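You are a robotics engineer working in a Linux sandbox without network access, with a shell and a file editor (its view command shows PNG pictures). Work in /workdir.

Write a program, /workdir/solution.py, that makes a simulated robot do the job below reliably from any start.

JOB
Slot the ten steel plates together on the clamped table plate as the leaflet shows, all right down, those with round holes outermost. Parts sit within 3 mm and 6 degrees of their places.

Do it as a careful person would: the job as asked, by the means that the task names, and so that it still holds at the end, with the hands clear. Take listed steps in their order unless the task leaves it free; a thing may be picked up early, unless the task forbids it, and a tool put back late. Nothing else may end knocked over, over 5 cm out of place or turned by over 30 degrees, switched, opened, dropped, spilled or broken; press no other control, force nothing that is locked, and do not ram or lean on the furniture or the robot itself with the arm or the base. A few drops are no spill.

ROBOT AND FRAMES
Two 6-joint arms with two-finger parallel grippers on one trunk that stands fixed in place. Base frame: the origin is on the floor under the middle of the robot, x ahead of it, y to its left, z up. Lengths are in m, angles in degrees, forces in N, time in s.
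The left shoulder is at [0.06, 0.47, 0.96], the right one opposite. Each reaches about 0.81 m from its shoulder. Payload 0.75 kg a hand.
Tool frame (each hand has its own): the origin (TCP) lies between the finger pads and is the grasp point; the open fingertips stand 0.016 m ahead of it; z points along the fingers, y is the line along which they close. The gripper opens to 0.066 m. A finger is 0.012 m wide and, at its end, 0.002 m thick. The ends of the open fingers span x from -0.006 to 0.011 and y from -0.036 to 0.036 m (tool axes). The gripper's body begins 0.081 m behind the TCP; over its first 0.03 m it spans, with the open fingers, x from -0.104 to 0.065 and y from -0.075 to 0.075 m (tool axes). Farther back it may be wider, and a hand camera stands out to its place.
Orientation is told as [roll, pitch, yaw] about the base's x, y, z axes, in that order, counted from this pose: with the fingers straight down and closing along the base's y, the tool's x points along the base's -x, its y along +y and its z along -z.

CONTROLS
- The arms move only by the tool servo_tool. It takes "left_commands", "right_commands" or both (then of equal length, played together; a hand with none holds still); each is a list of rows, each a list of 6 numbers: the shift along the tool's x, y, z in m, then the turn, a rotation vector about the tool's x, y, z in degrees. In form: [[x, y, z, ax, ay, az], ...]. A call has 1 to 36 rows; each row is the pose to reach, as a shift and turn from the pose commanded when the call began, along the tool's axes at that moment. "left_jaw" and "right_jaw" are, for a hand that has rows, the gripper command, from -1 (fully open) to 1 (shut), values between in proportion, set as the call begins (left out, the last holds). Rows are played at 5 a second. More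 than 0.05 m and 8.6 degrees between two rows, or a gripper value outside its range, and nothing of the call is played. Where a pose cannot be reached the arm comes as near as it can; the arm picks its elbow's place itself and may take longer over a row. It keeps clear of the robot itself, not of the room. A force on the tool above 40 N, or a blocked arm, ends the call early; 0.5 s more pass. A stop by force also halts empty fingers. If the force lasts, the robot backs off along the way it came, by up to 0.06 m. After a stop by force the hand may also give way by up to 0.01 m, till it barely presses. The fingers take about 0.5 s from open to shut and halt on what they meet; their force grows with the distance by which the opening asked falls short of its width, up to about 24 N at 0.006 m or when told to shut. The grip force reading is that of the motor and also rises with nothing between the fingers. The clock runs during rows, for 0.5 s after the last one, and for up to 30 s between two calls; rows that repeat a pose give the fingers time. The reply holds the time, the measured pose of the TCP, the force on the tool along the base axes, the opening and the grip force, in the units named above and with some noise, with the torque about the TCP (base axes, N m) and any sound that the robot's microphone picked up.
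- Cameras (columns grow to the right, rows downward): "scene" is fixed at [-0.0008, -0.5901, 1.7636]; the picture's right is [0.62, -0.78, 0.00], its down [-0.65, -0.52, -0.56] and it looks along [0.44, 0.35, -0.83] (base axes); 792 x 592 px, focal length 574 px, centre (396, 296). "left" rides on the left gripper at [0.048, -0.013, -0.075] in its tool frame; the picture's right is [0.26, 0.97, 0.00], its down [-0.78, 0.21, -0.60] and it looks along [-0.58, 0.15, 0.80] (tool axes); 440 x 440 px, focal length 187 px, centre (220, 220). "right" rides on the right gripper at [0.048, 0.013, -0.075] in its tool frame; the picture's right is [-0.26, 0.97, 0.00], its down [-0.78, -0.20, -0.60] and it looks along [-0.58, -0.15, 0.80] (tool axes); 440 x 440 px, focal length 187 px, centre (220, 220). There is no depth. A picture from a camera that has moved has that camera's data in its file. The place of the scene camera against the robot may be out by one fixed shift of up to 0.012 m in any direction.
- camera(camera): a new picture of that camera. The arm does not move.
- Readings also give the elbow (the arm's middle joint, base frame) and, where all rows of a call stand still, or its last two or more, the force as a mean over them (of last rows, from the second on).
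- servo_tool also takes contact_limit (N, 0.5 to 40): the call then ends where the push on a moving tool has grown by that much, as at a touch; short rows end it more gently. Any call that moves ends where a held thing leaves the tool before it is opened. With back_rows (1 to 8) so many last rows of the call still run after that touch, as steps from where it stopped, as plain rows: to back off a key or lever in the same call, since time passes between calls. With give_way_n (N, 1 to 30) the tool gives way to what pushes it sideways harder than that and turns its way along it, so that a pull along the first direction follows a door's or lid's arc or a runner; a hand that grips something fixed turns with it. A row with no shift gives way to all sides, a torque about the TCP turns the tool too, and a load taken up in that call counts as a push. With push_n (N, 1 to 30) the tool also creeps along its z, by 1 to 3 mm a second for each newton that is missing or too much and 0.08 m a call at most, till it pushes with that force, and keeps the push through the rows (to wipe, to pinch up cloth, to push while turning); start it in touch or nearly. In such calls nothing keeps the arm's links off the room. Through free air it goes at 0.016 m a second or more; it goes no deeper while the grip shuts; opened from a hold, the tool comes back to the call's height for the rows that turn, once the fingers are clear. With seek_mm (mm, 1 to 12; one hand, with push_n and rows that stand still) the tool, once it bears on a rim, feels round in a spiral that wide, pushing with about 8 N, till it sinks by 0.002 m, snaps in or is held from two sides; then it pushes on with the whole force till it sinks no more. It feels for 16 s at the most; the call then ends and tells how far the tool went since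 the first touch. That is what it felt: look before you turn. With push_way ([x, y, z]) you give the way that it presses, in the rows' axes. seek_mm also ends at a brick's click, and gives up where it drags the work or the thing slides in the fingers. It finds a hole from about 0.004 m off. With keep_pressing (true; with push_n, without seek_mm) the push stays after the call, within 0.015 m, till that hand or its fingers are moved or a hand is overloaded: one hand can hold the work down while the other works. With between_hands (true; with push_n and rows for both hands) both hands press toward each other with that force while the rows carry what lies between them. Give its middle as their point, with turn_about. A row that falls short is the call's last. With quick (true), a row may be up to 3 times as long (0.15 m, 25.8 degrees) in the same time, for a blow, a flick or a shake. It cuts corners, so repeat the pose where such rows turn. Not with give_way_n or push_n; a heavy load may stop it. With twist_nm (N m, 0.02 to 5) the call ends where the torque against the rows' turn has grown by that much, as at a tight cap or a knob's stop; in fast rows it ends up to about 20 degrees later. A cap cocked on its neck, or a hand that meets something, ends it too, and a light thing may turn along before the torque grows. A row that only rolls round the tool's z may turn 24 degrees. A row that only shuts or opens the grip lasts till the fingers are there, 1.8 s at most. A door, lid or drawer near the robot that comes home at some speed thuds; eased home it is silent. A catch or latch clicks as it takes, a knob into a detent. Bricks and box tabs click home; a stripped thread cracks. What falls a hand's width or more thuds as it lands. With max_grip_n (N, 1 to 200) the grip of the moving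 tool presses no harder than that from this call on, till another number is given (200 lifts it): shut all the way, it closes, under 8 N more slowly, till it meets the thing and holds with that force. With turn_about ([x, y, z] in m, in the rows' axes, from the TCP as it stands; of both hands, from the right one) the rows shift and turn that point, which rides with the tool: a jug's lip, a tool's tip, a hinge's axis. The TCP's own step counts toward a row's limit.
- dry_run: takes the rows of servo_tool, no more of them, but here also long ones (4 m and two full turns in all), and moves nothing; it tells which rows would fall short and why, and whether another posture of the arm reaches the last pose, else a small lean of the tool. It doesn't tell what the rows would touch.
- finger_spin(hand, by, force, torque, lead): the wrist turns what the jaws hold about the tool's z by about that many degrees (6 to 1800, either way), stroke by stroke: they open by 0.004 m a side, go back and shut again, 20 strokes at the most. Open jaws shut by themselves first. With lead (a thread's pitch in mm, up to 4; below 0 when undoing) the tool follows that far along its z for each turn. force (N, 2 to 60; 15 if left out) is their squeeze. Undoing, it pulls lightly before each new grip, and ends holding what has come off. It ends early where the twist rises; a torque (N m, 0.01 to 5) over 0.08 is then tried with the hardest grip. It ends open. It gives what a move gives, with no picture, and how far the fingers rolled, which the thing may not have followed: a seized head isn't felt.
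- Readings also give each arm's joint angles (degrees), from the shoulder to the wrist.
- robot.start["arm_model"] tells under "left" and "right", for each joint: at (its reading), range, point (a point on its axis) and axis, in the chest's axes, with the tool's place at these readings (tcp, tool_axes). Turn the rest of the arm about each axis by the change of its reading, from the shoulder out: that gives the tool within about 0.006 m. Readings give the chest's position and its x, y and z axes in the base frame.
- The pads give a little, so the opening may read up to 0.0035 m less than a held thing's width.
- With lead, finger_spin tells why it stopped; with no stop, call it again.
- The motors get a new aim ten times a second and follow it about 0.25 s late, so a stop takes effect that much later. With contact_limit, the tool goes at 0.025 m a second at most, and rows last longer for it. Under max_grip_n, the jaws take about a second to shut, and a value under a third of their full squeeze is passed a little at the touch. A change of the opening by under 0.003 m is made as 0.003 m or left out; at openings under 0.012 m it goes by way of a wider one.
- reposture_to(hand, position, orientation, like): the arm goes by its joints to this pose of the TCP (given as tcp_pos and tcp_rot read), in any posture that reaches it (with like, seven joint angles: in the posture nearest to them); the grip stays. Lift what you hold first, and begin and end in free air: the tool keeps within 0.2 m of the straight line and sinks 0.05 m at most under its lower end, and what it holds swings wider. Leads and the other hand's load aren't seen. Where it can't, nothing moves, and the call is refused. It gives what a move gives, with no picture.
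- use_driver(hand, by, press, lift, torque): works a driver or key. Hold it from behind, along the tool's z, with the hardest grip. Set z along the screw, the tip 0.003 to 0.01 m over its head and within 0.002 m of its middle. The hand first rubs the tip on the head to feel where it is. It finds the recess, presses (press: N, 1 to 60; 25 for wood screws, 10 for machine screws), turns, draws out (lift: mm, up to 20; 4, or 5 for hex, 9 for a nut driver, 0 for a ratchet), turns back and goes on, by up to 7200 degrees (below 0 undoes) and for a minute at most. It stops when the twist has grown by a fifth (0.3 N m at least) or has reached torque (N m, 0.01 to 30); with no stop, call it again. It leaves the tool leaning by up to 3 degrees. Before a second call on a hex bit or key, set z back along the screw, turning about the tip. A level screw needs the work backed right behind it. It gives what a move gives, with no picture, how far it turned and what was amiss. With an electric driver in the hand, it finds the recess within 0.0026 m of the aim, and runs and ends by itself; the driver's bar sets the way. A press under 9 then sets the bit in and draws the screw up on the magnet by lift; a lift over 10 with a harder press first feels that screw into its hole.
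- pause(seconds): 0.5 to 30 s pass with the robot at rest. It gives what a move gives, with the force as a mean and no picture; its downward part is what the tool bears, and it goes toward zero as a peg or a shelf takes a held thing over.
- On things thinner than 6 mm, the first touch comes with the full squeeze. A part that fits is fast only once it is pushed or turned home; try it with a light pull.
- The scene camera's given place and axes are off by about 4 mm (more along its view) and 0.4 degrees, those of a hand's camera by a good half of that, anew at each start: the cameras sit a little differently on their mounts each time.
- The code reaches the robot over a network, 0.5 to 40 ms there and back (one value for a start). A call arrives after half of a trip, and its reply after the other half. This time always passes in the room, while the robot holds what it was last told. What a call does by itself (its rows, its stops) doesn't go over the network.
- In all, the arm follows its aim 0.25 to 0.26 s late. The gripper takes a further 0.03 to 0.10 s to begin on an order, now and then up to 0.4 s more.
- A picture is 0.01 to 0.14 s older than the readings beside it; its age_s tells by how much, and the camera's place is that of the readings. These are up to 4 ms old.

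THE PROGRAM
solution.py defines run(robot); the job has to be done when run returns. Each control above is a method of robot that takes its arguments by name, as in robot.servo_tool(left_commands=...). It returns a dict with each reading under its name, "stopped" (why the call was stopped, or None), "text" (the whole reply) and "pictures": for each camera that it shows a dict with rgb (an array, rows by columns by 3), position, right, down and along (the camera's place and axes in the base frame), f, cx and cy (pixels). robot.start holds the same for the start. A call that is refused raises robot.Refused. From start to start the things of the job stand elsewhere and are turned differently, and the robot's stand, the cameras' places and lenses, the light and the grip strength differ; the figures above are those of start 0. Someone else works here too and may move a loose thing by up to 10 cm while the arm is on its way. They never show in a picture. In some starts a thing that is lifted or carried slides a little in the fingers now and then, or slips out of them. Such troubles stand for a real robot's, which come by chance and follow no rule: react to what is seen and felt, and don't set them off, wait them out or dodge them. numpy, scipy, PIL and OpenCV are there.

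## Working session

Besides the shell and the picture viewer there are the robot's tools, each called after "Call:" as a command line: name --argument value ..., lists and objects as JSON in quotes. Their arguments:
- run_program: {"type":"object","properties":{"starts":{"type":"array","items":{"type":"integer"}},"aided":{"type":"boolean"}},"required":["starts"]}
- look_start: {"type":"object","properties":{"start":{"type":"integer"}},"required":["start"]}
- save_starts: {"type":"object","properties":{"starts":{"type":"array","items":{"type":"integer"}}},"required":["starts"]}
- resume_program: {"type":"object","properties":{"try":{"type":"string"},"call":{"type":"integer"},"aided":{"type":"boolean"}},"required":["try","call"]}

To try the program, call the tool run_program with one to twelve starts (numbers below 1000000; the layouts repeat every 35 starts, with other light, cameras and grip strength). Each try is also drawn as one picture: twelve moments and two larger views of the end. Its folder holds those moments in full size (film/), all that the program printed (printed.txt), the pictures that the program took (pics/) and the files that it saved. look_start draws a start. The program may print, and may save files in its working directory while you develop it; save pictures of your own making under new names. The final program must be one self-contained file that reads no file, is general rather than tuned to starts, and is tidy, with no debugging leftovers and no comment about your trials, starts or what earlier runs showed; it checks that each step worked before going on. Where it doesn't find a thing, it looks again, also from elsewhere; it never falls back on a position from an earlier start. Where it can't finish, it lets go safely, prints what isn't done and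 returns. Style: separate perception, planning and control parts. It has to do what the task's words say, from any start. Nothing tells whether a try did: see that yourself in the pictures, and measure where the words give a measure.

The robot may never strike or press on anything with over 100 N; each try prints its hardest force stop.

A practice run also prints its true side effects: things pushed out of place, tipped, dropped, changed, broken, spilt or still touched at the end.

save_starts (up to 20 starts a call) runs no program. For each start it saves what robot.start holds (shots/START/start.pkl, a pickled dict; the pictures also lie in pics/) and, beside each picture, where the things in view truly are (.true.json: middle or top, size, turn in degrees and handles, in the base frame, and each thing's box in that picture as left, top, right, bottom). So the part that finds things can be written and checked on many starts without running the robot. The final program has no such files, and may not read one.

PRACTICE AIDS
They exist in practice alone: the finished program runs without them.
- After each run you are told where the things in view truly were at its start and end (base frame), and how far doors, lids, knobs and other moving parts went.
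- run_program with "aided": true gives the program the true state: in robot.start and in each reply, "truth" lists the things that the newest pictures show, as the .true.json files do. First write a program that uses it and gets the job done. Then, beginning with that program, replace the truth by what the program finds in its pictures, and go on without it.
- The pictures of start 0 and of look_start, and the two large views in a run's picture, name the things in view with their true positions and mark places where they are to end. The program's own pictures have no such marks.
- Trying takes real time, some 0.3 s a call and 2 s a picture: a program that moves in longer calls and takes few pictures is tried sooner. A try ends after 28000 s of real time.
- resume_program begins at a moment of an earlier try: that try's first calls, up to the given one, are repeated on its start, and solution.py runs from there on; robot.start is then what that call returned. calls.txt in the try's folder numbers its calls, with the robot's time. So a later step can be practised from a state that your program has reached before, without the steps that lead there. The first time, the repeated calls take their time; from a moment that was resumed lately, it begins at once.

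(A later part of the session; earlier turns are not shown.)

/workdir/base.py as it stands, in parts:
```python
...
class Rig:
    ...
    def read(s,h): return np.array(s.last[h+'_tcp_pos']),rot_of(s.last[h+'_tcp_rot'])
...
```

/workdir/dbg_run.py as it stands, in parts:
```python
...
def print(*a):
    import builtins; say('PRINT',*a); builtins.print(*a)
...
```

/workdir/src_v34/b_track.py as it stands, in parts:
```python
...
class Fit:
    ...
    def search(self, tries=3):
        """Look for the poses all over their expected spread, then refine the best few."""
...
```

```bash
cd /workdir && grep -n -B30 -A30 "passed its limit" runs/038_start105/log.txt | cut -c1-240 | head -90
```

```text
362-> align c299
363-   go r [ 0.   0.1 -2.8 -0.1  0.4  0.2] q [  45.   49.   56.  -18.   58. -122.] F [2.7, 3.1, 0.0] w 0.0036
364-   go r [-0.3 -1.8 -0.  -0.2  0.3 -0. ] q [  45.   48.   57.  -18.   58. -122.] F [12.7, 14.0, -5.0] w 0.0036
365-   go r [ 0.2 -0.6  0.7  0.   0.1 -0.2] q [  45.   48.   57.  -18.   58. -121.] F [-9.8, -10.6, -2.8] w 0.0036
366-   go r [ 0.5  0.   1.7 -0.2  0.1  0. ] q [  45.   49.   56.  -18.   58. -122.] F [-10.5, -11.1, -2.0] w 0.0036
367-   go r [-0.6  0.   0.5  0.  -0.1  0.1] q [  45.   49.   58.  -19.   56. -121.] F [1.8, 1.7, 1.5] w 0.0036
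368-#80 c306  r surprise [0.5 0.3 0.1 0.1 0.  0.1] sup 0.66 l surprise [-0.1 -0.4  0.2  0.1 -0.   0.1] sup 0.65
369-      plate moved [-0.  -0.  -0.9 -0.1 -0.3 -0.1] sup [0.73 0.58] off [-0.1  0.6 44.8  0.  -0.3  0.2] ERR [-0.3 -0.4 -0.2] yaw 0.2 tilt 0.3/0
370-> pass_level c306
371-   go r [ 0.3  1.2  1.1 -0.1 -0.2  0.1] q [  45.   50.   57.  -19.   56. -121.] F [-11.9, -10.4, -1.1] w 0.0036
372-#81 c309  r surprise [-0.  -0.1 -0.  -0.  -0.   0.1] sup 0.66 l surprise [-0.5 -0.3  0.   0.1 -0.1  0.1] sup 0.64
373-      plate moved [ 0.1 -0.   0.1 -0.1  0.  -0.1] sup [0.71 0.59] off [ 0.5  1.2 39.3 -0.  -0.1  0.2] ERR [ 0.4  0.3 -0.7] yaw 0.2 tilt 0.1/0
374-> align c309
375-   go r [-0.3  0.7 -1.4  0.1 -0.   0.3] q [  45.   51.   58.  -19.   55. -120.] F [-7.1, -6.5, -0.8] w 0.0036
376-   go r [ 0.4  0.3 -0.7 -0.   0.2  0.2] q [  45.   51.   57.  -19.   55. -121.] F [-9.9, -8.1, -0.7] w 0.0036
377-   go r [ 1.3  0.1  2.5  0.1 -0.2  0.1] q [  45.   51.   58.  -19.   54. -120.] F [-5.3, -4.8, 2.1] w 0.0036
378-#82 c314  r surprise [-1.3 -0.5 -2.   0.4 -0.8  0.2] sup 0.54 l surprise [-2.3 -0.6 -0.4  0.1 -0.5  0.2] sup 0.57
379-      plate moved [ 0.1 -0.2  0.8 -0.1  0.3 -0.1] sup [0.77 0.64] off [ 0.9  0.1 22.1  0.5 -0.7  0.3] ERR [-0.4 -0.1 -0.9] yaw 0.3 tilt 0.8/0
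380-   STOPPED call 315 time_s: 651.7
381-left_tcp_pos: [0.5731, 0.0696, 0.9269]
382-left_tcp_rot: [-2.8, -42.8, -75.5]
383-left_wrist_force: [1.8, -0.7, 0.2]
384-left_mean force: [-9.86, 5.51, 0.85]
385-left_moment: [0.01, 0.08, -0.04]
386-left_width: 0.0658
387-left_gripper_force: 0.1
388-left_joint angles: [28.6, 47.2, 0.0, 51.8, 38.8, 57.5, -62.5]
389-left_elbow: [0.289, 0.345, 1.1198]
390-right_tcp_pos: [0.5351, -0.0753, 0.8205]
391-right_tcp_rot: [-3.8, 23.7
392:PRINT Once more, since the right arm was stopped: stopped in row 9 (right hand): the force on the tool passed its limit at 40 N (the readings are from after the stop); the commanded pose is now the measured one
393-> slot_in c315
394-> pass_level c315
395-   go r [ 3.3  1.4 10.7  0.9 -0.6  0.2] q [  46.   51.   49.  -20.   65. -123.] F [0.8, 0.2, -7.9] w 0.0036
396-#83 c318  r surprise [ 0.4 -0.   0.8 -0.1  0.2 -0.2] sup 0.66 l surprise [ 1.5  0.4 -0.6 -0.3  0.2 -0.2] sup 0.63
397-      plate moved [-1.5 -0.  -1.9 -0.2  1.6 -0. ] sup [0.72 0.58] off [ 2.4  0.3 72.8 -3.5  1.2  0. ] ERR [-0.1 -0.2 -0.2] yaw -0.0 tilt 3.7/4
398-> align c318
399-   go r [ 4.5  1.7 16.   1.5 -1.   0.3] q [  45.   46.   58.  -20.   56. -120.] F [12.7, 12.5, -4.0] w 0.0036
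400-   go r [ 4.1  2.9 17.7  1.5 -1.2  0.1] q [  45.   46.   58.  -21.   56. -120.] F [-7.5, -7.7, -0.3] w 0.0036
401-   go r [ 2.4  1.8 12.1  1.1 -0.9  0.4] q [  45.   47.   59.  -20.   56. -120.] F [-5.2, -6.4, -1.5] w 0.0036
402-   go r [ 2.9  3.2 13.5  1.4 -1.   0.4] q [  45.   47.   58.  -20.   56. -120.] F [-3.4, -4.5, -1.0] w 0.0036
403-   go r [ 2.4  3.1 12.6  1.2 -0.8 -0. ] q [  45.   47.   58.  -20.   56. -119.] F [-6.7, -7.6, -0.8] w 0.0036
404-   go r [ 2.   2.6  7.4  1.1 -0.8  0.4] q [  45.   48.   59.  -21.   54. -119.] F [-2.4, -3.2, -0.6] w 0.0036
405-#84 c326  r surprise [ 0.   0.4  0.6 -0.3  0.1  0.1] sup 0.66 l surprise [ 0.4  0.2  0.3  0.   0.1 -0.1] sup 0.64
406-      plate moved [-0.2 -0.   0.3 -0.   0.3 -0.1] sup [0.73 0.59] off [ 2.4  4.1 53.9  1.  -0.3  0.4] ERR [ 0.3 -0.4 -0.1] yaw 0.4 tilt 1.0/1
407-   go r [ 0.7  2.   4.8  0.7 -0.2  0.1] q [  45.   48.   59.  -21.   55. -119.] F [1.4, 0.9, -1.0] w 0.0036
408-#85 c329  r surprise [ 0.8 -0.   0.9 -0.2  0.2 -0.1] sup 0.66 l surprise [ 0.2 -0.3  0.1  0.1  0.1  0. ] sup 0.64
409-      plate moved [ 0.  -0.1  0.3 -0.1  0.3 -0.1] sup [0.72 0.51] off [ 1.6  2.4 49.   0.6  0.3 -0. ] ERR [ 0.7  0.1 -0. ] yaw -0.0 tilt 0.6/1
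410-   go r [ 2.2  1.1  7.3  0.8 -0.2  0.2] q [  46.   48.   56.  -22.   59. -120.] F [3.6, 2.5, -7.2] w 0.0036
411-#86 c332  r surprise [-0.1  0.4  0.3 -0.2  0.1 -0. ] sup 0.67 l surprise [ 0.2  0.2  0.  -0.1  0.1 -0. ] sup 0.63
412-      plate moved [ 0.1 -0.1 -0.2 -0.1 -0.2 -0.1] sup [0.74 0.58] off [ 2.3  1.2 70.5 -1.4 -0.4  0.2] ERR [ 0.2 -0.1  0.5] yaw 0.2 tilt 1.5/1
413-> align c332
414-   go r [ 3.4  3.5 16.1  1.2 -1.1  0.4] q [  45.   46.   59.  -21.   55. -119.] F [10.7, 10.6, -5.1] w 0.0036
415-   go r [ 0.3  0.4  6.3  0.5 -0.1 -0.2] q [  45.   47.   59.  -21.   56. -119.] F [-10.2, -10.8, -2.0] w 0.0036
416-   go r [ 2.2  1.2  7.5  0.6 -0.7  0.3] q [  45.   47.   59.  -21.   55. -119.] F [-8.1, -8.7, -2.1] w 0.0036
417-   go r [ 2.1  2.1  7.7  0.8 -0.4  0.2] q [  45.   47.   59.  -21.   55. -119.] F [-7.2, -7.2, -1.0] w 0.0036
418-   go r [ 0.1 -0.6  0.7  0.   0.   0.2] q [  45.   47.   59.  -21.   55. -119.] F [-8.9, -10.0, -2.2] w 0.0036
419-   go r [ 0.4  1.6  1.1  0.4 -0.   0.4] q [  45.   48.   59.  -21.   54. -119.] F [-8.5, -8.2, -0.9] w 0.0036
420-#87 c340  r surprise [ 0.2  0.3  0.4 -0.1  0.1 -0. ] sup 0.65 l surprise [ 0.1 -0.1 -0.   0.   0.   0. ] sup 0.64
421-      plate moved [-0.  -0.1 -0.7 -0.1 -0.  -0.1] sup [0.71 0.57] off [ 0.6  2.4 45.8  0.2  0.1  0.3] ERR [ 0.6  0.3 -0.2] yaw 0.3 tilt 0.2/1
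422-> pass_level c340
```

```bash
cd /workdir && for d in runs/03[0-8]_start*; do awk -v d=$d '/STOPPED/{n=0;f=1;print d, $0} f&&/^PRINT/{print "     " substr($0,1,130)} f&&/^   go /{print substr($0,1,110); n++; if(n>=2)f=0}' $d/log.txt; done | head -120
```

```text
runs/030_start11    STOPPED call 247 time_s: 1394.4
     PRINT Once more, since the left arm was stopped: stopped in row 10 (left hand): the force on the tool passed its limit at 40 N (th
runs/030_start11    STOPPED call 248 time_s: 1395.6
     PRINT Once more, since the left arm was stopped: stopped in row 4 (left hand): the force on the tool passed its limit at 40 N (the
   go l [-0.  -1.8 -0.2 -0.8 -0.3  0.1] q [ 34.  61.  31.  29.  71. 121.] F [12.2, -9.7, -11.2] w 0.0037
   go l [ 1.2 -1.7 -0.  -0.6 -0.1  0.2] q [ 34.  61.  30.  28.  72. 121.] F [20.0, -14.2, -9.3] w 0.0037
runs/030_start9    STOPPED call 82 time_s: 286.7
     PRINT Once more, since the left arm was stopped: stopped in row 2 (left hand): the force on the tool passed its limit at 40 N (the
   go l [ -1.9  -2.1 -18.   -0.7   1.8  -0.1] q [ 3. 64. 35. 31. 80. 86.] F [23.6, -1.6, -15.7] w 0.0036
runs/030_start9    STOPPED call 85 time_s: 290.1
     PRINT Once more, since the left arm was stopped: stopped in row 2 (left hand): the force on the tool passed its limit at 40 N (the
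runs/030_start9    STOPPED call 86 time_s: 291.4
     PRINT Looking again, since the left arm was stopped: stopped in row 4 (left hand): the force on the tool passed its limit at 40 N 
runs/030_start9    STOPPED call 87 time_s: 292.7
   go l [ 2.8 -2.8 13.1 -0.7 -1.5  0.1] q [ 3. 61. 33. 31. 84. 88.] F [0.1, -0.6, -5.2] w 0.0166
   go l [ 2.1  0.2 15.3 -0.1 -1.9  0.1] q [ 3. 57. 31. 31. 87. 90.] F [21.9, -1.1, -0.2] w 0.0166
runs/031_start24    STOPPED call 129 time_s: 510.1
     PRINT Looking again, since the left arm was stopped: stopped in row 5 (left hand): the held thing left the tool; the commanded pos
   go l [ 2.1 -0.5 -0.9 -0.1  0.  -0.2] q [ 2. 51. 59. 34. 73. 83.] F [1.4, -0.2, 2.8] w 0.02
   go l [ 1.7  2.   1.1 -0.  -0.3  0. ] q [ 2. 52. 61. 35. 71. 82.] F [2.8, -0.5, 3.1] w 0.02
runs/031_start24    STOPPED call 473 time_s: 1169.1
     PRINT Looking again, since the left arm was stopped: stopped in row 6 (left hand): the held thing left the tool; the commanded pos
   go l [ 2.  -1.5 18.2 -1.  -0.9  0.1] q [  54.   55.   40.  -38.   62. -112.] F [-0.2, 0.5, -4.5] w 0.0131
   go l [-0.6 -0.3 -2.9  0.   0.2  0.1] q [  53.   55.   50.  -40.   52. -102.] F [-9.7, 12.6, 1.9] w 0.02
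runs/031_start27    STOPPED call 287 time_s: 595.9
     PRINT Looking again, since the right arm was stopped: stopped in row 7 (right hand): the held thing left the tool; the commanded p
   go r [ 1.2  1.1 12.5  0.9 -1.1  0.3] q [  22.   16.  104.  -16.   30. -146.] F [-0.3, -1.4, -6.0] w 0.0129
   go r [ 1.8 -0.1  1.3  0.2 -0.2 -0.2] q [  22.   24.  107.  -23.   22. -139.] F [1.5, 0.9, 3.5] w 0.0203
runs/031_start33    STOPPED call 32 time_s: 178.2
     PRINT Looking again, since the left arm was stopped: stopped in row 7 (left hand): the held thing left the tool; the commanded pos
   go l [ 3.  -0.1 17.7 -0.3 -1.9  0.3] q [ 2. 58. 30. 35. 85. 90.] F [8.3, -0.6, -3.6] w 0.013
   go l [ 0.1 -0.3  0.3  0.1  0.1 -0.1] q [ 3. 62. 36. 34. 78. 84.] F [-20.2, 1.4, 1.8] w 0.0201
runs/031_start33    STOPPED call 75 time_s: 322.8
     PRINT Once more, since the left arm was stopped: stopped in row 6 (left hand): the force on the tool passed its limit at 40 N (the
runs/031_start33    STOPPED call 76 time_s: 324.4
     PRINT Once more, since the left arm was stopped: stopped in row 6 (left hand): the force on the tool passed its limit at 40 N (the
runs/031_start33    STOPPED call 77 time_s: 325.8
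     PRINT Looking again, since the left arm was stopped: stopped in row 4 (left hand): the force on the tool passed its limit at 40 N 
runs/031_start33    STOPPED call 78 time_s: 327.1
   go l [ 3.5 -0.2 13.5 -0.1 -1.6 -0.2] q [ 2. 61. 33. 34. 83. 87.] F [-4.5, 0.4, -5.0] w 0.0166
   go l [ 2.3  0.2 14.8  0.  -1.7 -0.1] q [ 2. 58. 29. 33. 86. 90.] F [23.7, -0.8, 0.8] w 0.0166
runs/031_start42    STOPPED call 212 time_s: 451.2
     PRINT Looking again, since the right arm was stopped: stopped in row 6 (right hand): the held thing left the tool; the commanded p
   go r [ 1.6 -0.4  7.3 -0.  -1.2  0.1] q [   8.   17.  105.   -7.   33. -164.] F [-1.3, 0.1, -6.4] w 0.013
   go r [-0.4 -1.1  2.3  0.1  0.   0.2] q [   8.   23.  109.   -8.   24. -162.] F [2.6, 0.3, 4.4] w 0.0205
runs/032_start29    STOPPED call 74 time_s: 218.8
     PRINT Looking again, since the left arm was stopped: stopped in row 7 (left hand): the held thing left the tool; the commanded pos
   go l [ 1.8 -0.5  6.5 -0.2 -0.8  0.1] q [ 4. 26. 91. 36. 67. 79.] F [-1.5, -0.6, -5.7] w 0.013
   go l [ 0.2  1.5  0.4  0.1 -0.1  0.1] q [-19.  36.  83.  28.  77.  61.] F [1.6, 0.8, 3.3] w 0.0202
runs/032_start29    STOPPED call 289 time_s: 1099.3
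     PRINT Looking again, since the left arm was stopped: stopped in row 5 (left hand): the held thing left the tool; the commanded pos
   go l [ 1.4 -0.8  9.6 -0.3 -1.2 -0.2] q [ 4. 35. 74. 35. 74. 83.] F [0.3, -0.7, -4.2] w 0.013
   go l [ 0.7 -0.4  0.8  0.2 -0.3 -0. ] q [ 4. 42. 76. 35. 68. 79.] F [2.1, 0.1, 3.4] w 0.0197
runs/032_start33    STOPPED call 37 time_s: 152.7
     PRINT Looking again, since the left arm was stopped: stopped in row 6 (left hand): the held thing left the tool; the commanded pos
   go l [ 1.9 -0.2 14.2 -0.7 -1.4 -0.3] q [ 26.  58.  31.  27.  67. 109.] F [15.6, -6.4, -1.7] w 0.013
   go l [-1.3  0.4  1.4 -0.2 -0.   0.1] q [ 4. 32. 94. 40. 61. 72.] F [0.2, -0.8, 2.7] w 0.0203
runs/032_start33    STOPPED call 112 time_s: 754.1
     PRINT Looking again, since the left arm was stopped: stopped in row 8 (left hand): the held thing left the tool; the commanded pos
   go l [ 1.1 -0.7  6.  -0.3 -0.8 -0.2] q [ 4. 26. 90. 38. 68. 78.] F [-2.0, -0.4, -5.5] w 0.013
   go l [-1.4 -1.  -1.8  0.4  0.3  0.2] q [ 23.  61.  36.  30.  62. 101.] F [-16.6, 6.9, 2.1] w 0.0207
runs/032_start43    STOPPED call 188 time_s: 400.8
     PRINT Looking again, since the left arm was stopped: stopped in row 6 (left hand): the held thing left the tool; the commanded pos
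   go l [ 1.5 -0.2  8.1 -0.1 -1.  -0.2] q [ 5. 33. 76. 33. 71. 78.] F [-0.9, 0.2, -6.5] w 0.0129
   go l [-0.2  0.6  1.2  0.1  0.  -0.3] q [ 5. 39. 80. 34. 65. 73.] F [2.8, -1.2, 3.0] w 0.0208
runs/032_start43    STOPPED call 566 time_s: 1161.6
     PRINT Looking again, since the left arm was stopped: stopped in row 5 (left hand): the held thing left the tool; the commanded pos
   go l [ 2.4 -1.7 19.8 -1.6 -1.6  0.2] q [  54.   53.   42.  -41.   61. -117.] F [-1.0, 2.3, -5.7] w 0.0129
   go l [ 0.   0.3 -0.4 -0.1  0.3 -0.1] q [  54.   53.   50.  -40.   52. -111.] F [-11.1, 14.0, 1.6] w 0.0198
runs/032_start44    STOPPED call 115 time_s: 291.4
     PRINT Looking again, since the left arm was stopped: stopped in row 4 (left hand): the held thing left the tool; the commanded pos
   go l [ 3.2  0.1 14.9 -0.  -1.7 -0.1] q [ 3. 43. 60. 32. 74. 81.] F [-0.2, -0.7, -4.6] w 0.013
   go l [-1.3  0.5 -0.  -0.2  0.2 -0.2] q [ 3. 39. 83. 36. 61. 71.] F [-0.4, -0.4, 3.1] w 0.0202
runs/032_start46    STOPPED call 112 time_s: 615.6
     PRINT Looking again, since the left arm was stopped: stopped in row 6 (left hand): the held thing left the tool; the commanded pos
   go l [ 2.3  0.   8.5 -0.3 -1.2  0.1] q [ 4. 23. 95. 38. 62. 77.] F [-0.6, -1.0, -5.5] w 0.0128
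   go l [-0.7 -0.8 -1.1 -0.   0.2  0.2] q [ 4. 30. 98. 40. 55. 71.] F [1.4, 0.6, 2.7] w 0.02
runs/032_start49    STOPPED call 110 time_s: 277.8
     PRINT Looking again, since the left arm was stopped: stopped in row 6 (left hand): the held thing left the tool; the commanded pos
   go l [ 1.9 -1.4 12.9 -0.3 -1.2 -0.2] q [ 3. 44. 57. 32. 78. 81.] F [-0.5, -0.4, -5.6] w 0.013
   go l [-0.1 -0.  -0.1  0.3  0.  -0.1] q [ 3. 49. 61. 32. 72. 77.] F [4.8, -0.5, 3.2] w 0.0196
runs/032_start49    STOPPED call 155 time_s: 426.2
     PRINT Looking again, since the left arm was stopped: stopped in row 8 (left hand): the held thing left the tool; the commanded pos
   go l [ 1.3 -1.2 10.7 -0.4 -1.1 -0.1] q [ 3. 44. 57. 32. 78. 81.] F [-1.2, -0.8, -5.5] w 0.013
   go l [ 0.5  1.1  0.9 -0.1 -0.1 -0.2] q [ 3. 39. 81. 35. 64. 71.] F [1.8, -0.7, 3.3] w 0.0204
runs/034_start2    STOPPED call 120 time_s: 325.1
     PRINT Looking again, since the left arm was stopped: stopped in row 6 (left hand): the force on the tool passed its limit at 40 N 
   go l [ 2.8  1.9 -4.5  0.7 -1.3  0.7] q [ 7. 31. 83. 31. 66. 83.] F [-1.6, -0.1, -6.8] w 0.0171
   go l [ 5.1  9.1 -6.2  0.9 -0.2  1.1] q [ 6. 36. 89. 34. 57. 77.] F [4.3, -0.6, 2.9] w 0.0241
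runs/034_start2    STOPPED call 165 time_s: 445.7
     PRINT Looking again, since the left arm was stopped: stopped in row 6 (left hand): the force on the tool passed its limit at 40 N 
   go l [ 3.8  0.6 -4.3  0.7 -1.3  0.7] q [ 7. 31. 82. 31. 67. 84.] F [-2.7, -0.5, -4.4] w 0.018
   go l [ 5.9  7.3 -1.8  0.5 -0.6  1.1] q [ 6. 35. 88. 34. 58. 77.] F [3.6, -0.4, 3.7] w 0.0238
runs/034_start2    STOPPED call 206 time_s: 557.0
     PRINT Giving up, since the left arm was stopped: stopped in row 6 (left hand): the force on the tool passed its limit at 42 N (the
   go l [ 2.6  0.8 -3.8  0.5 -1.9  0.3] q [ 7. 30. 83. 31. 67. 84.] F [-1.2, -0.7, -5.9] w 0.0174
     PRINT Not done: 9 plates are not slotted in, and 0 are not right down.
runs/034_start3    STOPPED call 182 time_s: 502.8
     PRINT Looking again, since the left arm was stopped: stopped in row 1 (left hand): the force on the tool passed its limit at 53 N 
   go l [ 2.  -1.4  6.2 -0.9 -1.4 -0.2] q [ 22.  15. 102.  -1.  59. -71.] F [0.0, -1.0, -6.2] w 0.0611
   go l [-0.6 -0.3 -0.2 -0.1  0.1  0. ] q [ 21.  28. 106.  -1.  42. -71.] F [1.7, -0.8, 4.9] w 0.066
runs/034_start3    STOPPED call 228 time_s: 635.6
     PRINT Giving up, since the left arm was stopped: stopped in row 1 (left hand): the force on the tool passed its limit at 55 N (the
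   go l [ 0.1 -1.2  4.4 -0.3 -0.8 -0.3] q [ 22.  15. 103.  -1.  58. -71.] F [1.8, 0.7, -4.3] w 0.0614
     PRINT Not done: 9 plates are not slotted in, and 0 are not right down.
runs/036_start3    STOPPED call 32 time_s: 119.9
     PRINT Looking again, since the left arm was stopped: stopped in row 6 (left hand): the held thing left the tool; the commanded pos
   go l [ 2.7  0.4 18.5 -0.1 -1.8  0.2] q [ 3. 58. 30. 32. 83. 90.] F [12.9, -0.3, -1.3] w 0.013
   go l [ 1.1 -1.4 -0.6 -0.2  0.   0.2] q [ 3. 62. 36. 33. 76. 86.] F [-20.2, -0.2, 1.1] w 0.0205
runs/037_start3    STOPPED call 141 time_s: 341.3
     PRINT Looking again, since the left arm was stopped: stopped in row 17 (left hand): the held thing left the tool; the commanded po
     PRINT Looking again, since a fallen plate is hemmed in or out of reach
     PRINT Giving up, since a fallen plate is hemmed in or out of reach
     PRINT Not done: 9 plates are not slotted in, and 0 are not right down.
runs/037_start5    STOPPED call 267 time_s: 522.9
     PRINT Once more, since the right arm was stopped: stopped in row 4 (right hand): the force on the tool passed its limit at 40 N (t
   go r [ 4.4  5.  22.7  1.7 -1.3 -0.7] q [ 38.  48.  53.  26.  60. 120.] F [-2.3, -2.1, -8.5] w 0.004
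   go r [ 5.3  2.7 10.1  1.2 -0.2 -0.8] q [ 38.  48.  55.  26.  58. 119.] F [12.3, 9.2, -3.5] w 0.004
runs/038_start100    STOPPED call 32 time_s: 124.7
     PRINT Looking again, since the left arm was stopped: stopped in row 6 (left hand): the held thing left the tool; the commanded pos
```

```bash
cd /workdir && awk '/STOPPED/{f=1} f' runs/038_start104/log.txt | cut -c1-200 | grep -v "0.17 \|surprise\|nudge" | sed -n 12,60p
```

```text
right_wrist_force: [-1.8, -1.2
PRINT Looking again, since the left arm was stopped: stopped in row 7 (left hand): the held thing left the tool; the commanded pose is now the measured one
> take_stock c41
> let_go c41
> retreat c42
> retreat c43
   go l [ 2.8 -2.1 24.3 -1.2 -1.5 -0. ] q [ 34.  60.  28.  23.  60. 112.] F [11.8, -6.3, -2.3] w 0.0129
   FAULT [0.61 0.01 0.75] [ 0.   0.   0.  -6.5  0.  -0. ]
> find_plates c50
SURVEY False table [ 3.1  2.9 -8.7  0.   0.   0.4]
    0.27 True  [553.9 310.  748. ] yaw 90.0 holes 0.77 [0.76 0.78 0.73 0.77 0.   0.   0.   0.  ]
    0.27 False  [501.9 310.  748. ] yaw 90.0 holes 0.06 [0.68 0.66 0.62 0.62 0.   0.   0.   0.  ]
    0.27 True  [605.9 310.  748.1] yaw 90.0 holes 0.72 [0.77 0.68 0.74 0.77 0.28 0.   0.   0.  ]
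SURVEY True table [ 3.1  2.9 -8.7  0.   0.   0.4]
    0.27 True  [554.  310.1 748.1] yaw 90.0 holes 0.78 [0.76 0.78 0.73 0.76 0.   0.   0.   0.  ]
    0.27 True  [606.  310.  748.2] yaw 90.0 holes 0.73 [0.77 0.68 0.74 0.76 0.28 0.   0.   0.  ]
    0.27 False  [502.  310.1 748. ] yaw 90.0 holes 0.06 [0.68 0.65 0.62 0.63 0.   0.   0.   0.  ]
    0.27 False  [604.   -5.9 756.9] yaw 85.1 holes 0.01 [0.56 0.61 0.   0.   0.49 0.47 0.13 0.  ]
> straighten c74
> retreat c76
> retreat c77
=== plate [0.5  0.31 0.74] to [0.61 0.01 0.75] call 78
> reach_for c78
   go l [-0.3 -0.8 -0.4  0.1  0.2 -0.1] q [ 3. 32. 94. 40. 61. 71.] F [1.2, 0.3, 4.4] w 0.02
      plate moved [-0.1  0.1  0.1  0.  -0.1  0. ] sup [0.8] off [305.1 103.1  -5.9   0.   -0.1   0. ] tabs [[105.1, -12.0], [105.1, -11.9]] ERR [-0.1  0.   0.1] yaw 0.0 tilt 0.1/0
   go l [ 0.1 -0.1 -0.3  0.1  0.2 -0. ] q [ 3. 34. 94. 42. 59. 69.] F [2.2, -0.9, 2.8] w 0.02
      plate moved [ 0.  -0.1 -0.1 -0.   0.  -0. ] sup [0.8] off [305.1 103.1  -6.    0.   -0.1  -0. ] tabs [[105.1, -12.1], [105.1, -12.0]] ERR [-0.1  0.1 -0. ] yaw -0.0 tilt 0.1/0
   go l [-0.7  0.3 -0.6  0.1  0.2 -0.1] q [ 3. 37. 95. 44. 57. 66.] F [0.0, -1.0, 3.7] w 0.02
> close_on c84
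#27 c86 GLANCE [-0.1  0.2  0.1 -0.1  0.   0. ] sup 0.80
> carry c86
   go l [ 1.9 -0.  -0.4 -0.7 -0.1  0.6] q [ 3. 33. 94. 42. 59. 69.] F [2.9, -1.4, -11.0] w 0.0037
#28 c88 GLANCE [-0.1 -0.   0.3  0.1 -0.6  0.2] sup 0.81
   go l [-0.5 -0.2 -3.  -0.2  0.1 -0. ] q [ 3. 27. 92. 39. 66. 75.] F [0.4, 0.2, -9.9] w 0.0037
#29 c90 GLANCE [-0.1 -0.   0.2  0.1 -0.5  0.2] sup 0.80
   go l [ 0.4 -1.1  1.1 -0.2 -0.2  0.1] q [ 35.  58.  37.  23.  54. 110.] F [-19.3, 12.4, -4.3] w 0.0037
      plate moved [ 0.5  0.1  0.1  0.1 -0.8  0. ] sup [0.82 0.43] off [ -4.5   4.5  86.5 -20.2  -0.   -0.2] tabs [[4.5, 80.1], [4.1, 80.3]] ERR [0.9 0.5 0.1] yaw -0.2 tilt 20.2/20
      plate moved [ 0.8  0.1  0.5  0.1 -1.   0. ] sup [0.8  0.45] off [ -4.3   4.8  86.9 -20.3  -0.2  -0.2] tabs [[4.7, 80.4], [4.4, 80.8]] ERR [0.6 0.6 0.5] yaw -0.2 tilt 20.3/20
      plate moved [ 0.8  0.1  0.5  0.1 -1.  -0. ] sup [0.81 0.43] off [ -4.3   4.9  86.9 -20.4  -0.3  -0.2] tabs [[4.8, 80.3], [4.5, 80.8]] ERR [0.5 0.6 0.5] yaw -0.2 tilt 20.4/20
> set_down c98
   go l [ 0.8 -1.1  1.8 -0.3 -0.4  0.3] q [ 34.  64.  37.  26.  50. 107.] F [-14.7, 10.0, -1.6] w 0.0037
      plate moved [-0.1  0.2 -0.1  0.2  0.2  0. ] sup [0.81 0.61] off [ -3.3   1.4  24.  -19.    0.4   0. ] tabs [[1.4, 18.1], [1.4, 17.4]] ERR [-0.6 -0.1 -0.2] yaw -0.0 tilt 19.0/19
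   go l [ 1.3  0.3  3.6 -0.4 -0.   0.2] q [ 34.  63.  40.  27.  47. 105.] F [-0.5, -0.2, -1.0] w 0.0037
> creep c102
   go l [ 1.1 -0.9  1.7 -0.1 -0.2  0.1] q [ 34.  63.  42.  27.  44. 104.] F [3.9, -3.9, 4.3] w 0.0037
> drag_in c106
> creep c106
   go l [ 1.1 -0.5  4.3 -0.1 -0.2 -0.3] q [ 34.  63.  42.  28.  44. 103.] F [3.4, -1.4, 6.0] w 0.0037
      plate moved [ 2.1  0.2 -0.8  0.1 -3.  -0.1] sup [0.84 0.61] off [ -0.1   0.4   8.  -20.7  -2.5   0.1] tabs [[-0.3, -0.5], [0.6, 3.8]] ERR [-0.2 -0.  -0.5] yaw -0.5 tilt 20.9/21
```

```bash
cd /workdir && cat > an25.py <<'E'
import glob,re
tot=0
for d in sorted(glob.glob('runs/0[23]*_start*')):
    try: L=open(d+'/log.txt').read().split('\n')
    except: continue
    pl=None;step=None;n=0;k=0
    tot+=sum(l.startswith('> carry') for l in L)
    for i,l in enumerate(L):
        if l.startswith('==='): pl=l[10:52]
        if l.startswith('> '): step=l.split()[1]; n=0
        if l.startswith('   go'): n+=1
        if 'STOPPED' in l:
            blk=' '.join(L[i:i+16])
            if 'left the tool' in blk:
                h='left' if '(left hand)' in blk else 'right'
                m=re.search(h+r'_tcp_pos: (\[.*?\])',blk); row=re.search(r'row (\d+)',blk)
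                print(d[5:],pl,step,n,h[0],m and m[1],'row',row[1])
print(tot)
E
python3 an25.py
```

```text
022_start25 [0.61 0.32 0.72] to [0.66 0.01 0.72] call  carry 0 l [0.6179, 0.3461, 0.8492] row 7
022_start25 [ 0.58 -0.41  0.72] to [ 0.58 -0.06  0.72] carry 0 r [0.5367, -0.4119, 0.8321] row 7
024_start13 [ 0.57 -0.32  0.75] to [0.57 0.08 0.75] ca carry 0 r [0.5336, -0.3027, 0.8309] row 7
024_start19 [ 0.58 -0.38  0.75] to [ 0.58 -0.13  0.75] carry 0 r [0.539, -0.3611, 0.8267] row 7
025_start17 [ 0.59 -0.37  0.74] to [ 0.59 -0.12  0.75] carry 2 r [0.533, -0.1897, 0.8846] row 9
025_start17 [ 0.59 -0.28  0.74] to [ 0.59 -0.12  0.75] carry 0 r [0.5425, -0.2672, 0.8226] row 4
025_start20 [ 0.58 -0.19  0.74] to [ 0.58 -0.02  0.75] carry 0 r [0.5348, -0.1808, 0.8248] row 6
025_start20 [ 0.58 -0.28  0.74] to [0.58 0.13 0.75] ca carry 0 r [0.5356, -0.2756, 0.8377] row 8
028_start15 [0.54 0.31 0.74] to [0.5  0.01 0.74] call  carry 0 l [0.5546, 0.3302, 0.8311] row 8
028_start20 [0.55 0.31 0.74] to [0.5  0.   0.75] call  carry 0 l [0.5612, 0.3335, 0.8326] row 7
028_start23 [0.56 0.32 0.75] to [0.51 0.01 0.75] call  stand_up 1 l [0.4968, 0.027, 0.8024] row 6
028_start25 [ 0.58 -0.32  0.72] to [0.58 0.09 0.73] ca carry 0 l [0.5407, 0.016, 0.8627] row 8
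028_start25 [ 0.58 -0.22  0.72] to [0.58 0.09 0.73] ca carry 0 r [0.5389, -0.2305, 0.8289] row 7
031_start24 [0.61 0.3  0.74] to [ 0.66 -0.    0.75] ca carry 1 l [0.6096, 0.3381, 0.8933] row 5
031_start24 [ 0.58 -0.24  0.74] to [0.58 0.02 0.75] ca carry 0 l [0.5373, 0.0058, 0.8584] row 6
031_start27 [ 0.57 -0.32  0.74] to [0.57 0.08 0.75] ca carry 0 r [0.5349, -0.3126, 0.8367] row 7
031_start33 [0.65 0.3  0.74] to [ 0.6  -0.    0.75] ca carry 0 l [0.6592, 0.3305, 0.8347] row 7
031_start42 [ 0.59 -0.42  0.75] to [ 0.59 -0.07  0.76] carry 1 r [0.5391, -0.4179, 0.8819] row 6
032_start29 [0.5  0.31 0.76] to [0.55 0.01 0.76] call  carry 0 l [0.5037, 0.3281, 0.8295] row 7
032_start29 [0.55 0.31 0.76] to [0.5  0.01 0.76] call  carry 1 l [0.555, 0.3281, 0.8859] row 5
032_start33 [0.65 0.3  0.74] to [ 0.6  -0.    0.75] ca carry 3 l [0.6205, 0.0991, 0.8684] row 6
032_start33 [0.49 0.3  0.74] to [ 0.6  -0.    0.75] ca carry 0 l [0.507, 0.3263, 0.8365] row 8
032_start43 [0.56 0.31 0.75] to [0.51 0.01 0.75] call  carry 0 l [0.5528, 0.3257, 0.8377] row 6
032_start43 [ 0.58 -0.28  0.75] to [0.58 0.13 0.75] ca carry 0 l [0.5344, 0.0019, 0.8655] row 5
032_start44 [0.6  0.3  0.74] to [ 0.65 -0.01  0.75] ca carry 1 l [0.6075, 0.339, 0.8817] row 4
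032_start46 [0.51 0.31 0.74] to [0.56 0.01 0.75] call  carry 0 l [0.5057, 0.3323, 0.8332] row 6
032_start49 [0.6  0.31 0.74] to [0.65 0.   0.75] call  carry 0 l [0.6057, 0.3379, 0.8308] row 6
032_start49 [0.6  0.31 0.74] to [0.65 0.   0.75] call  carry 0 l [0.6056, 0.3384, 0.8317] row 8
036_start3 [0.66 0.31 0.73] to [0.6  0.   0.74] call  carry 0 l [0.6672, 0.3306, 0.8319] row 6
037_start3 [0.48 0.31 0.73] to [0.55 0.   0.74] call  turn_over 1 l [0.496, 0.317, 1.0078] row 17
038_start100 [0.65 0.3  0.74] to [ 0.6  -0.    0.75] ca carry 0 l [0.6585, 0.3263, 0.8356] row 6
038_start100 [ 0.57 -0.29  0.74] to [0.57 0.12 0.75] ca carry 0 r [0.5348, -0.2683, 0.8311] row 8
038_start102 [0.55 0.3  0.74] to [ 0.5  -0.01  0.75] ca carry 0 l [0.5531, 0.3293, 0.8274] row 7
038_start104 [0.66 0.31 0.74] to [0.61 0.01 0.75] call  set_down 0 l [0.5955, 0.0248, 0.8337] row 7
038_start105 [0.56 0.31 0.74] to [0.51 0.01 0.75] call  carry 0 l [0.5549, 0.3291, 0.8357] row 7
038_start107 [0.65 0.31 0.74] to [0.6  0.01 0.75] call  carry 0 l [0.6568, 0.3236, 0.8302] row 6
038_start107 [ 0.58 -0.23  0.74] to [0.58 0.03 0.75] ca carry 0 r [0.5349, -0.2191, 0.8302] row 7
038_start107 [ 0.58 -0.19  0.74] to [ 0.58 -0.02  0.75] carry 0 r [0.5344, -0.1731, 0.8308] row 8
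038_start110 [0.51 0.3  0.73] to [ 0.56 -0.    0.74] ca set_down 0 l [0.5419, 0.0163, 0.8593] row 6
781
```

```bash
cd /workdir && cat src/d_sight.py
```

```text
# ======================================================================================
# Perception: finding the parts, and keeping track of them and of the hands
# ======================================================================================
FAINTLY_SEEN, SEEN, CLEARLY_SEEN = 0.30, 0.36, 0.48


class Plate(Frame):
    def __init__(self, local, length, holed=False):
        super().__init__(local, shape=PLATE_SHAPES[length, holed])
        self.length, self.holed = length, holed
        self.seat, self.parked, self.likely = None, False, True

    def set_holed(self, holed):
        self.holed, self.shape = holed, PLATE_SHAPES[self.length, holed]

    def attach(self, parent):
        world = self.world
        self.parent, self.local = parent, inverse(parent.world) @ world if parent else world

    def face(self, place):
        """Of the plate's two like frames, take the one that is turned least from this place."""
        if self.world[:3, 0] @ place[:3, 0] < 0:
            self.local = self.local @ turn('z', 180)

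    @property
    def corners(self):
        return [(x, 0, 0) for x in (-self.length / 2, self.length / 2)]

    @property
    def fallen(self):
        return abs(tilt_of(self.world)) > 45

    @property
    def upright(self):
        """The plate's place, were it stood up about its middle."""
        return righted(self.world, HEIGHT / 2)

    @property
    def down(self):
        """Whether both ends of the plate are right down in its seat."""
        offsets = apply(inverse(self.seat) @ self.world, self.corners) - self.corners
        return np.abs(offsets[:, :2]).max() < 0.0035 and offsets[:, 2].max() < 0.0025

    def overlaps(self, other):
        along, across, _ = np.abs(apply(inverse(other.world) @ self.world, [(0, 0, HEIGHT)])[0])
        return self.fallen == other.fallen and across < 0.015 and along < (self.length + other.length) / 2 - 0.01

    def abreast(self, other):
        """Whether two plates stand side by side, as in one rack."""
        along, _, up = np.abs(apply(inverse(other.world) @ self.world, self.corners)).T
        return np.abs(along - other.length / 2).max() < 0.012 and up.max() < 0.005

    def matches(self, other):
        return self.length == other.length and np.linalg.norm(self.world[:2, 3] - other.world[:2, 3]) < 0.008


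def support(views, parts, solids):
    """How well the views show the parts' edges, from 0 to 1."""
    values = np.concatenate([[]] + [Outline(view, part, solids).support() for view in views for part in parts])
    return values.sum() / (len(values) + 5)


def evidence(views, plate, solids):
    """How much speaks for a plate's being in its place, less what speaks against it."""
    return sum((Outline(view, plate, solids).support() - 0.25).sum() for view in views)


def sweep(view, image, centre, span, cell, step, response):
    """Draw an image onto a level plane, turned step by step, and list the peaks of a response: (value, pose)."""
    camera, size = view.frame.world, int(span / cell)
    lens = np.array([[view.focal, 0, view.centre[0]], [0, view.focal, view.centre[1]], [0, 0, 1]])
    pixels = np.dstack([*np.meshgrid(*map(np.arange, view.size)), np.ones_like(image)])
    rays = pixels @ (camera[:3, :3] @ np.linalg.inv(lens)).T
    usable = (view.hidden == 0) & (rays[..., 2] < -0.35 * np.linalg.norm(rays, axis=2))
    layers, peaks = np.dstack([image, usable]).astype(np.float32), []
    for yaw in np.arange(0, 180, step):
        plane = pose(centre) @ turn('z', yaw) @ shift(-span / 2, -span / 2)
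        warp = lens @ (inverse(camera) @ plane)[:3, [0, 1, 3]] * (cell, cell, 1)
        level = cv2.warpPerspective(layers, warp, (size, size), flags=cv2.WARP_INVERSE_MAP | cv2.INTER_LINEAR)
        values = response(level[..., 0], level[..., 1] > 0.99)
        tops = np.argwhere((values == cv2.dilate(values, np.ones((9, 31)))) & (values > 0.1))
        tops = tops[np.argsort(-values[tuple(tops.T)])[:20]]
        peaks += [(values[row, column], plane @ shift(column * cell, row * cell)) for row, column in tops]
    return peaks


def best_distinct(peaks, alike, count):
    distinct = []
    for _, thing in sorted(peaks, key=lambda peak: -peak[0]):
        if len(distinct) < count and not any(alike(thing, other) for other in distinct):
            distinct.append(thing)
    return distinct


def box_mean(image, cell, width, height):
    return cv2.blur(image.astype(np.float32), (int(width / cell) | 1, int(height / cell) | 1))


def table_candidates(view):
    """Places at which yellow spots lie like the table plate's clamps."""
    cell = 0.004

    def response(yellow, usable):
        spots = np.maximum(box_mean(yellow, cell, 0.02, 0.02) - box_mean(yellow, cell, 0.05, 0.05), 0)
        spots = cv2.dilate(view.saturate(spots / 3) * (box_mean(usable, cell, 0.05, 0.05) > 0.99), np.ones((3, 3)))
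        clamps = np.sort([np.roll(spots, (-round(y / cell), -round(x / cell)), (0, 1)) for x, y in CLAMPS], axis=0)
        return clamps[:3].mean(0) - 2 * np.maximum(box_mean(yellow, cell, 0.14, 0.14), 0)

    yellow = view.image[..., :2].mean(2) - view.image[..., 2]
    peaks = [peak for level in np.arange(0.6, 0.95, 0.04)
             for peak in sweep(view, yellow, (0.55, 0, level), 1.1, cell, 3, response)]
    return best_distinct(peaks, lambda a, b: np.linalg.norm(difference(a, b) * (1, 1, 1, 0, 0, 0.1)) < 0.06, 6)


def plate_candidates(view, level):
    """Plates whose top edges would be the thin warm or bright lines in a view."""
    cell, found = 0.002, []
    ahead = view.frame.world[:3, 3] + 0.15 * view.frame.world[:3, 2]
    image = 2 * view.image[..., 0] - view.image[..., 2]
    for length in (LONG, SHORT):
        def response(warmth, usable):
            ridge = np.maximum(warmth - np.maximum(np.roll(warmth, 3, 0), np.roll(warmth, -3, 0)), 0)
            inner = cv2.erode(usable.astype(np.uint8), np.ones((7, 1)))
            ridge = cv2.dilate(view.saturate(ridge / 4) * inner, np.ones((2, 1)))
            end, reach = box_mean(ridge, cell, 0.024, cell), int((length / 2 + 0.018) / cell)
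            return box_mean(ridge, cell, length, cell) - 0.4 * (np.roll(end, reach, 1) + np.roll(end, -reach, 1))

        peaks = sweep(view, image, (*ahead[:2], level + HEIGHT), 0.8, cell, 1.5, response)
        plates = [(value, Plate(place @ shift(z=-HEIGHT), length)) for value, place in peaks if value > 0.3]
        found += best_distinct(plates, Plate.overlaps, 9)
    return found


class Sight:
    """What is known of the table plate, the plates and the hands, kept up to date from pictures."""

    def __init__(self, robot, arms):
        self.robot = robot
        self.hands = {arm: Frame(arm.reading) for arm in arms}
        self.cameras = {arm: Frame(inverse(arm.reading) @ camera_pose(robot.start['pictures'][arm.hand]), hand)
                        for arm, hand in self.hands.items()}
        self.table, self.plates, self.slotted, self.views = None, [], [], []

    @property
    def parts(self):
        return [self.table] + self.plates

    @property
    def loose(self):
        return [plate for plate in self.plates if plate not in self.slotted]

    @property
    def unbraced(self):
        """The long plates that can lean in their slots, since no short one holds them yet."""
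        return self.slotted if all(plate.length == LONG for plate in self.slotted) else []

    def besides(self, plate):
        return [other for other in self.plates if other is not plate]

    def over_table(self, place):
        return (np.abs(difference(self.table.world, place)[:2]) < np.array(TABLE_SIZE[:2]) / 2).all()

    def update_hands(self):
        for arm, hand in self.hands.items():
            tool, covariance = arm.believed()
            hand.expect(tool, covariance + spread(1.5, 0.6))

    def hand_view(self, arm):
        view = View(self.robot.camera(camera=arm.hand)['pictures'][arm.hand], self.cameras[arm])
        for other, hand in self.hands.items():
            for piece in fingers(other.width) + ([] if other is arm else GRIPPER_BODY):
                view.hide(apply(hand.world, piece), 6 if other is arm else 4)
        return view

    def scene_view(self):
        picture = self.robot.camera(camera='scene')['pictures']['scene']
        return View(picture, Frame(camera_pose(picture)))

    def find_table(self, view, tilt=0.3):
        """Look for the table plate in a view whose camera may be tilted by so many degrees."""
        found = [(0, None)]
        for place in table_candidates(view):
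            table = Frame(place, shape=TABLE_SHAPE)
            table.expect(place, spread((15, 15, 25), (tilt, tilt, 2.5)))
            Fit([view], [table], [table], [table]).search()
            found.append((support([view], [table], [table]), table))
        seen, table = max(found, key=lambda entry: entry[0])
        if seen > 0.45:
            yaw = (np.arctan2(table.local[1, 0], table.local[0, 0]) / DEG + 90) % 180 - 90
            self.table = Frame(pose(table.local[:3, 3]) @ turn('z', yaw), shape=TABLE_SHAPE)
        return self.table

    def register(self, view, hand, parts):
        """Find a hand's true pose from the parts at rest in its picture. A pose far off needs better evidence."""
        expected, covariance = hand.expected, hand.covariance
        Fit([view], parts, [hand], self.parts).search()
        near, seen = hand.local, support([view], parts, self.parts)
        if seen < CLEARLY_SEEN:
            hand.expect(expected, covariance * 6)
            Fit([view], parts, [hand], self.parts).search()
            if support([view], parts, self.parts) > max(seen + 0.06, CLEARLY_SEEN - 0.04):
                return True
            hand.expect(expected, covariance)
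        hand.local = near if seen > FAINTLY_SEEN else expected
        return seen > FAINTLY_SEEN

    def locate(self, plate, covariance, guesses=None):
        """Fit a plate to the last pictures, starting from each guess. A later guess has to do clearly better."""
        found = []
        for guess in guesses or [plate.local]:
            plate.expect(guess, covariance)
            Fit(self.views, [plate], [plate], self.parts).search()
            found.append((evidence(self.views, plate, self.parts) - 2 * bool(found), guess, plate.local))
        _, plate.expected, plate.local = max(found, key=lambda entry: entry[0])

    def glance(self, arm, plate, covariance, guesses=None):
        """Find a held plate from its own hand's camera alone."""
        self.update_hands()
        self.views = [self.hand_view(arm)]
        self.locate(plate, covariance, guesses)

    def look(self, arms, plate=None, covariance=None, guesses=None, steady=False):
        """Place these hands' cameras against the parts at rest, and find one plate. Returns how well it shows."""
        self.update_hands()
        resting = [part for part in self.parts if steady or part is not plate]
        views = {arm: self.hand_view(arm) for arm in arms}
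        arms = [arm for arm in arms if self.register(views[arm], self.hands[arm], resting)]
        self.views, free = [views[arm] for arm in arms], [self.hands[arm] for arm in arms]
        if not arms:
            return 0
        for other in self.unbraced:
            if other is not plate and support(self.views, [other], self.parts) < SEEN:
                self.examine(other)
        if plate:
            self.locate(plate, covariance, guesses)
        fit = Fit(self.views, self.parts, free + [plate] * bool(plate), self.parts)
        fit.refine((2, 1.5, 1.5))
        for k, arm in enumerate(arms):
            doubt = max(CLEARLY_SEEN - support([self.views[k]], self.parts, self.parts), 0) * 10
            own = fit.covariance[6 * k:6 * k + 6, 6 * k:6 * k + 6]
            arm.error.add(arm.reading, arm.load, free[k].local, own + spread(2 * doubt, 0.7 * doubt))
        return min(support([view], [plate] if plate else resting, self.parts) for view in self.views)

    def examine(self, plate):
        """Find in the last pictures whether a slotted plate sits well, leans (long) or stands proud (short)."""
        def score(state):
            plate.local = plate.seat @ state
            return evidence(self.views, plate, self.parts)

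        if plate.length == LONG:
            faults = [turn('x', way * lean) for way in (-1, 1) for lean in np.arange(6.5, 13, 1.5)]
        else:
            faults = [shift(z=height) @ turn('y', slant) for height in np.arange(0.002, 0.0201, 0.002)
                      for slant in np.array([-1, -0.5, 0, 0.5, 1]) * height / 0.075 / DEG]
            faults = [fault for fault in faults if apply(fault, [(-0.085, 0, 0), (0.085, 0, 0)])[:, 2].max() > 0.003]
        states, top = [np.eye(4)] + faults, (0, 0, HEIGHT)
        so_far = min(states, key=lambda state: np.linalg.norm(apply(plate.seat @ state, top) - apply(plate.world, top)))
        best = max(states, key=score)
        score(best if score(best) > score(so_far) + 3 else so_far)

    def finds_in(self, plate, seat):
        """Whether the last pictures show a plate in this seat."""
        plate.local = plate.seat = seat
        self.examine(plate)
        usual = support(self.views, [self.table] + self.slotted, self.parts)
        return support(self.views, [plate], self.parts) > max(0.8 * usual, SEEN)


class Survey:
    """Finds the loose plates anew, from several pictures of the hands' cameras.

    The places where plates were last seen are tried as well, and so are those where an upset one may have got to.
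    """
    COUNTS = {LONG: len(LONG_SEATS), SHORT: len(SHORT_SEATS)}

    def __init__(self, sight, upset):
        self.sight, self.upset = sight, upset
        self.hints = [plate for plate in sight.loose + upset if plate.likely]
        self.views, self.guesses = [], []
        sight.plates = list(sight.slotted)

    def add_view(self, arm):
        sight = self.sight
        if not sight.look([arm]):
            return
        view, hand = sight.views[0], Frame(sight.hands[arm].local)
        hand.expected, hand.covariance = sight.hands[arm].expected, sight.hands[arm].covariance
        view.frame = Frame(sight.cameras[arm].local, hand)
        self.views.append(view)
        levels = [plate.world[2, 3] for plate in sight.loose
                  if plate.likely and not plate.fallen and not sight.over_table(plate.world)]
        candidates = plate_candidates(view, np.median(levels or sight.table.world[2, 3] - TAB_DEPTH))
        for plate in candidates + [Plate(hint.world, hint.length) for hint in self.hints]:
            if not any(map(plate.overlaps, sight.slotted)) and not any(map(plate.matches, sight.loose)):
                plate.expect(plate.local, spread((7, 3, 3), (0.7, 0.3, 1.0)))
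                Fit([view], [plate], [plate], self.solids(plate)).search()
                self.guesses.append(plate)
        view.maps.clear()
        self.update()

    def add_fallen(self):
        """Try whether an upset plate has toppled to either side, onto what it stood on or onto the others' tops."""
        for upset, level, way in product(self.upset, (TAB_DEPTH, HEIGHT), (-90, 90)):
            place = upset.upright
            place[2, 3] = self.sight.table.world[2, 3] + level
            plate = Plate(place @ turn('x', way), upset.length, upset.holed)
            plate.expect(plate.local, about(MIDDLE, spread((10, 6, 18), (5, 4, 1.5))))
            views = sorted(self.views, key=lambda view: len(Outline(view, plate, self.solids(plate))))[-3:]
            Fit(views, [plate], [plate], self.solids(plate)).search()
            self.guesses.append(plate)
        for view in self.views:
            view.maps.clear()
        self.update()

    def update(self):
        sight = self.sight
        for _ in range(2):
            self.choose()
            Fit(self.views, sight.parts, [view.frame.parent for view in self.views] + sight.loose, sight.parts).refine()

    def solids(self, plate):
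        return [plate] + [other for other in self.sight.plates if not plate.overlaps(other)]

    def refit(self, plate):
        """Fit a guess to all pictures; it may be off by a slot, or lean. Returns its evidence and support."""
        def score(place):
            plate.local = place
            return evidence(self.views, plate, self.solids(plate))

        def seen(place):
            plate.local = place
            return support(self.views, [plate], self.solids(plate))

        def fitted(place, degrees):
            plate.expect(place, about((0, 0, HEIGHT), spread(5, degrees)))
            Fit(self.views, [plate], [plate], self.solids(plate)).refine((3, 2, 1.5))
            return plate.local

        if plate.fallen:
            return score(fitted(plate.local, 2)), seen(plate.local)
        yaw = np.arctan2(plate.local[1, 0], plate.local[0, 0]) / DEG
        upright = pose(apply(plate.local, (0, 0, HEIGHT))) @ turn('z', yaw) @ shift(z=-HEIGHT)
        best = fitted(max((upright @ shift(count * PITCH) for count in (0, -1, 1)), key=score), (0.7, 0.2, 1))
        if any(map(plate.overlaps, self.upset)) and 0.25 < seen(best) < 0.55:
            leans = [best @ shift(z=HEIGHT) @ turn('x', lean) @ shift(z=-HEIGHT) for lean in (-9, -5, 5, 9)]
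            leaning = fitted(max(leans, key=score), (3, 2, 2))
            if seen(leaning) > seen(best) + 0.08:
                best = leaning
        return score(best), seen(best)

    def choose(self):
        """Keep as many guesses as there are plates: those that all pictures bear out best, stray ones last."""
        fits = {plate: self.refit(plate) for plate in self.guesses}
        self.guesses = [plate for plate, (value, _) in fits.items() if value > 0]
        by_chance = np.clip(0.35 - 0.005 * len(self.views), 0.28, 0.33)
        ranked = [(value, plate) for plate, (value, seen) in fits.items()
                  if value > (90 if plate.fallen else 10) and seen > by_chance + 0.1 * plate.fallen]
        found = best_distinct(ranked, Plate.overlaps, len(ranked))
        for plate in found:
            plate.likely = plate.fallen or sum(map(plate.abreast, found)) > 1 or any(map(plate.overlaps, self.hints))
        strays = [plate for plate in found if not plate.likely and fits[plate][1] > SEEN]
        chosen = self.sight.slotted + [plate for plate in found if plate.likely] + strays
        self.sight.plates = [plate for length, count in self.COUNTS.items()
                             for plate in [plate for plate in chosen if plate.length == length][:count]]

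    def holes(self, plate):
        """How well the pictures show round holes in a plate."""
        plate.set_holed(True)
        seen = []
        for view in self.views:
            eye = apply(inverse(plate.world), view.frame.world[:3, 3])
            if abs(eye[1]) > 0.3 * np.linalg.norm(eye):
                outline = Outline(view, plate, self.sight.parts, 1.5)
                seen += list(outline.support()[plate.shape.loop[outline.index] > 0])
        return sum(seen) / (len(seen) + 10)

    def complete(self):
        """Whether all plates are found in two pictures each, and the holed ones clearly told from the rest."""
        sight, clear = self.sight, True
        for length, count in self.COUNTS.items():
            plates = [plate for plate in sight.plates if plate.length == length]
            holes = [self.holes(plate) if plate in sight.loose else float(plate.holed) for plate in plates]
            plain, holed = sorted([0] * 3 + holes)[-3:-1]
            for plate, seen in zip(plates, holes):
                plate.set_holed(seen >= max(holed, 0.22))
            clear &= len(plates) == count and holed > max(1.4 * plain, 0.22)
        sightings = [sum(support([view], [plate], sight.parts) > SEEN for view in self.views) for plate in sight.loose]
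        return clear and min(sightings, default=2) >= 2 and all(plate.likely for plate in sight.loose)
```

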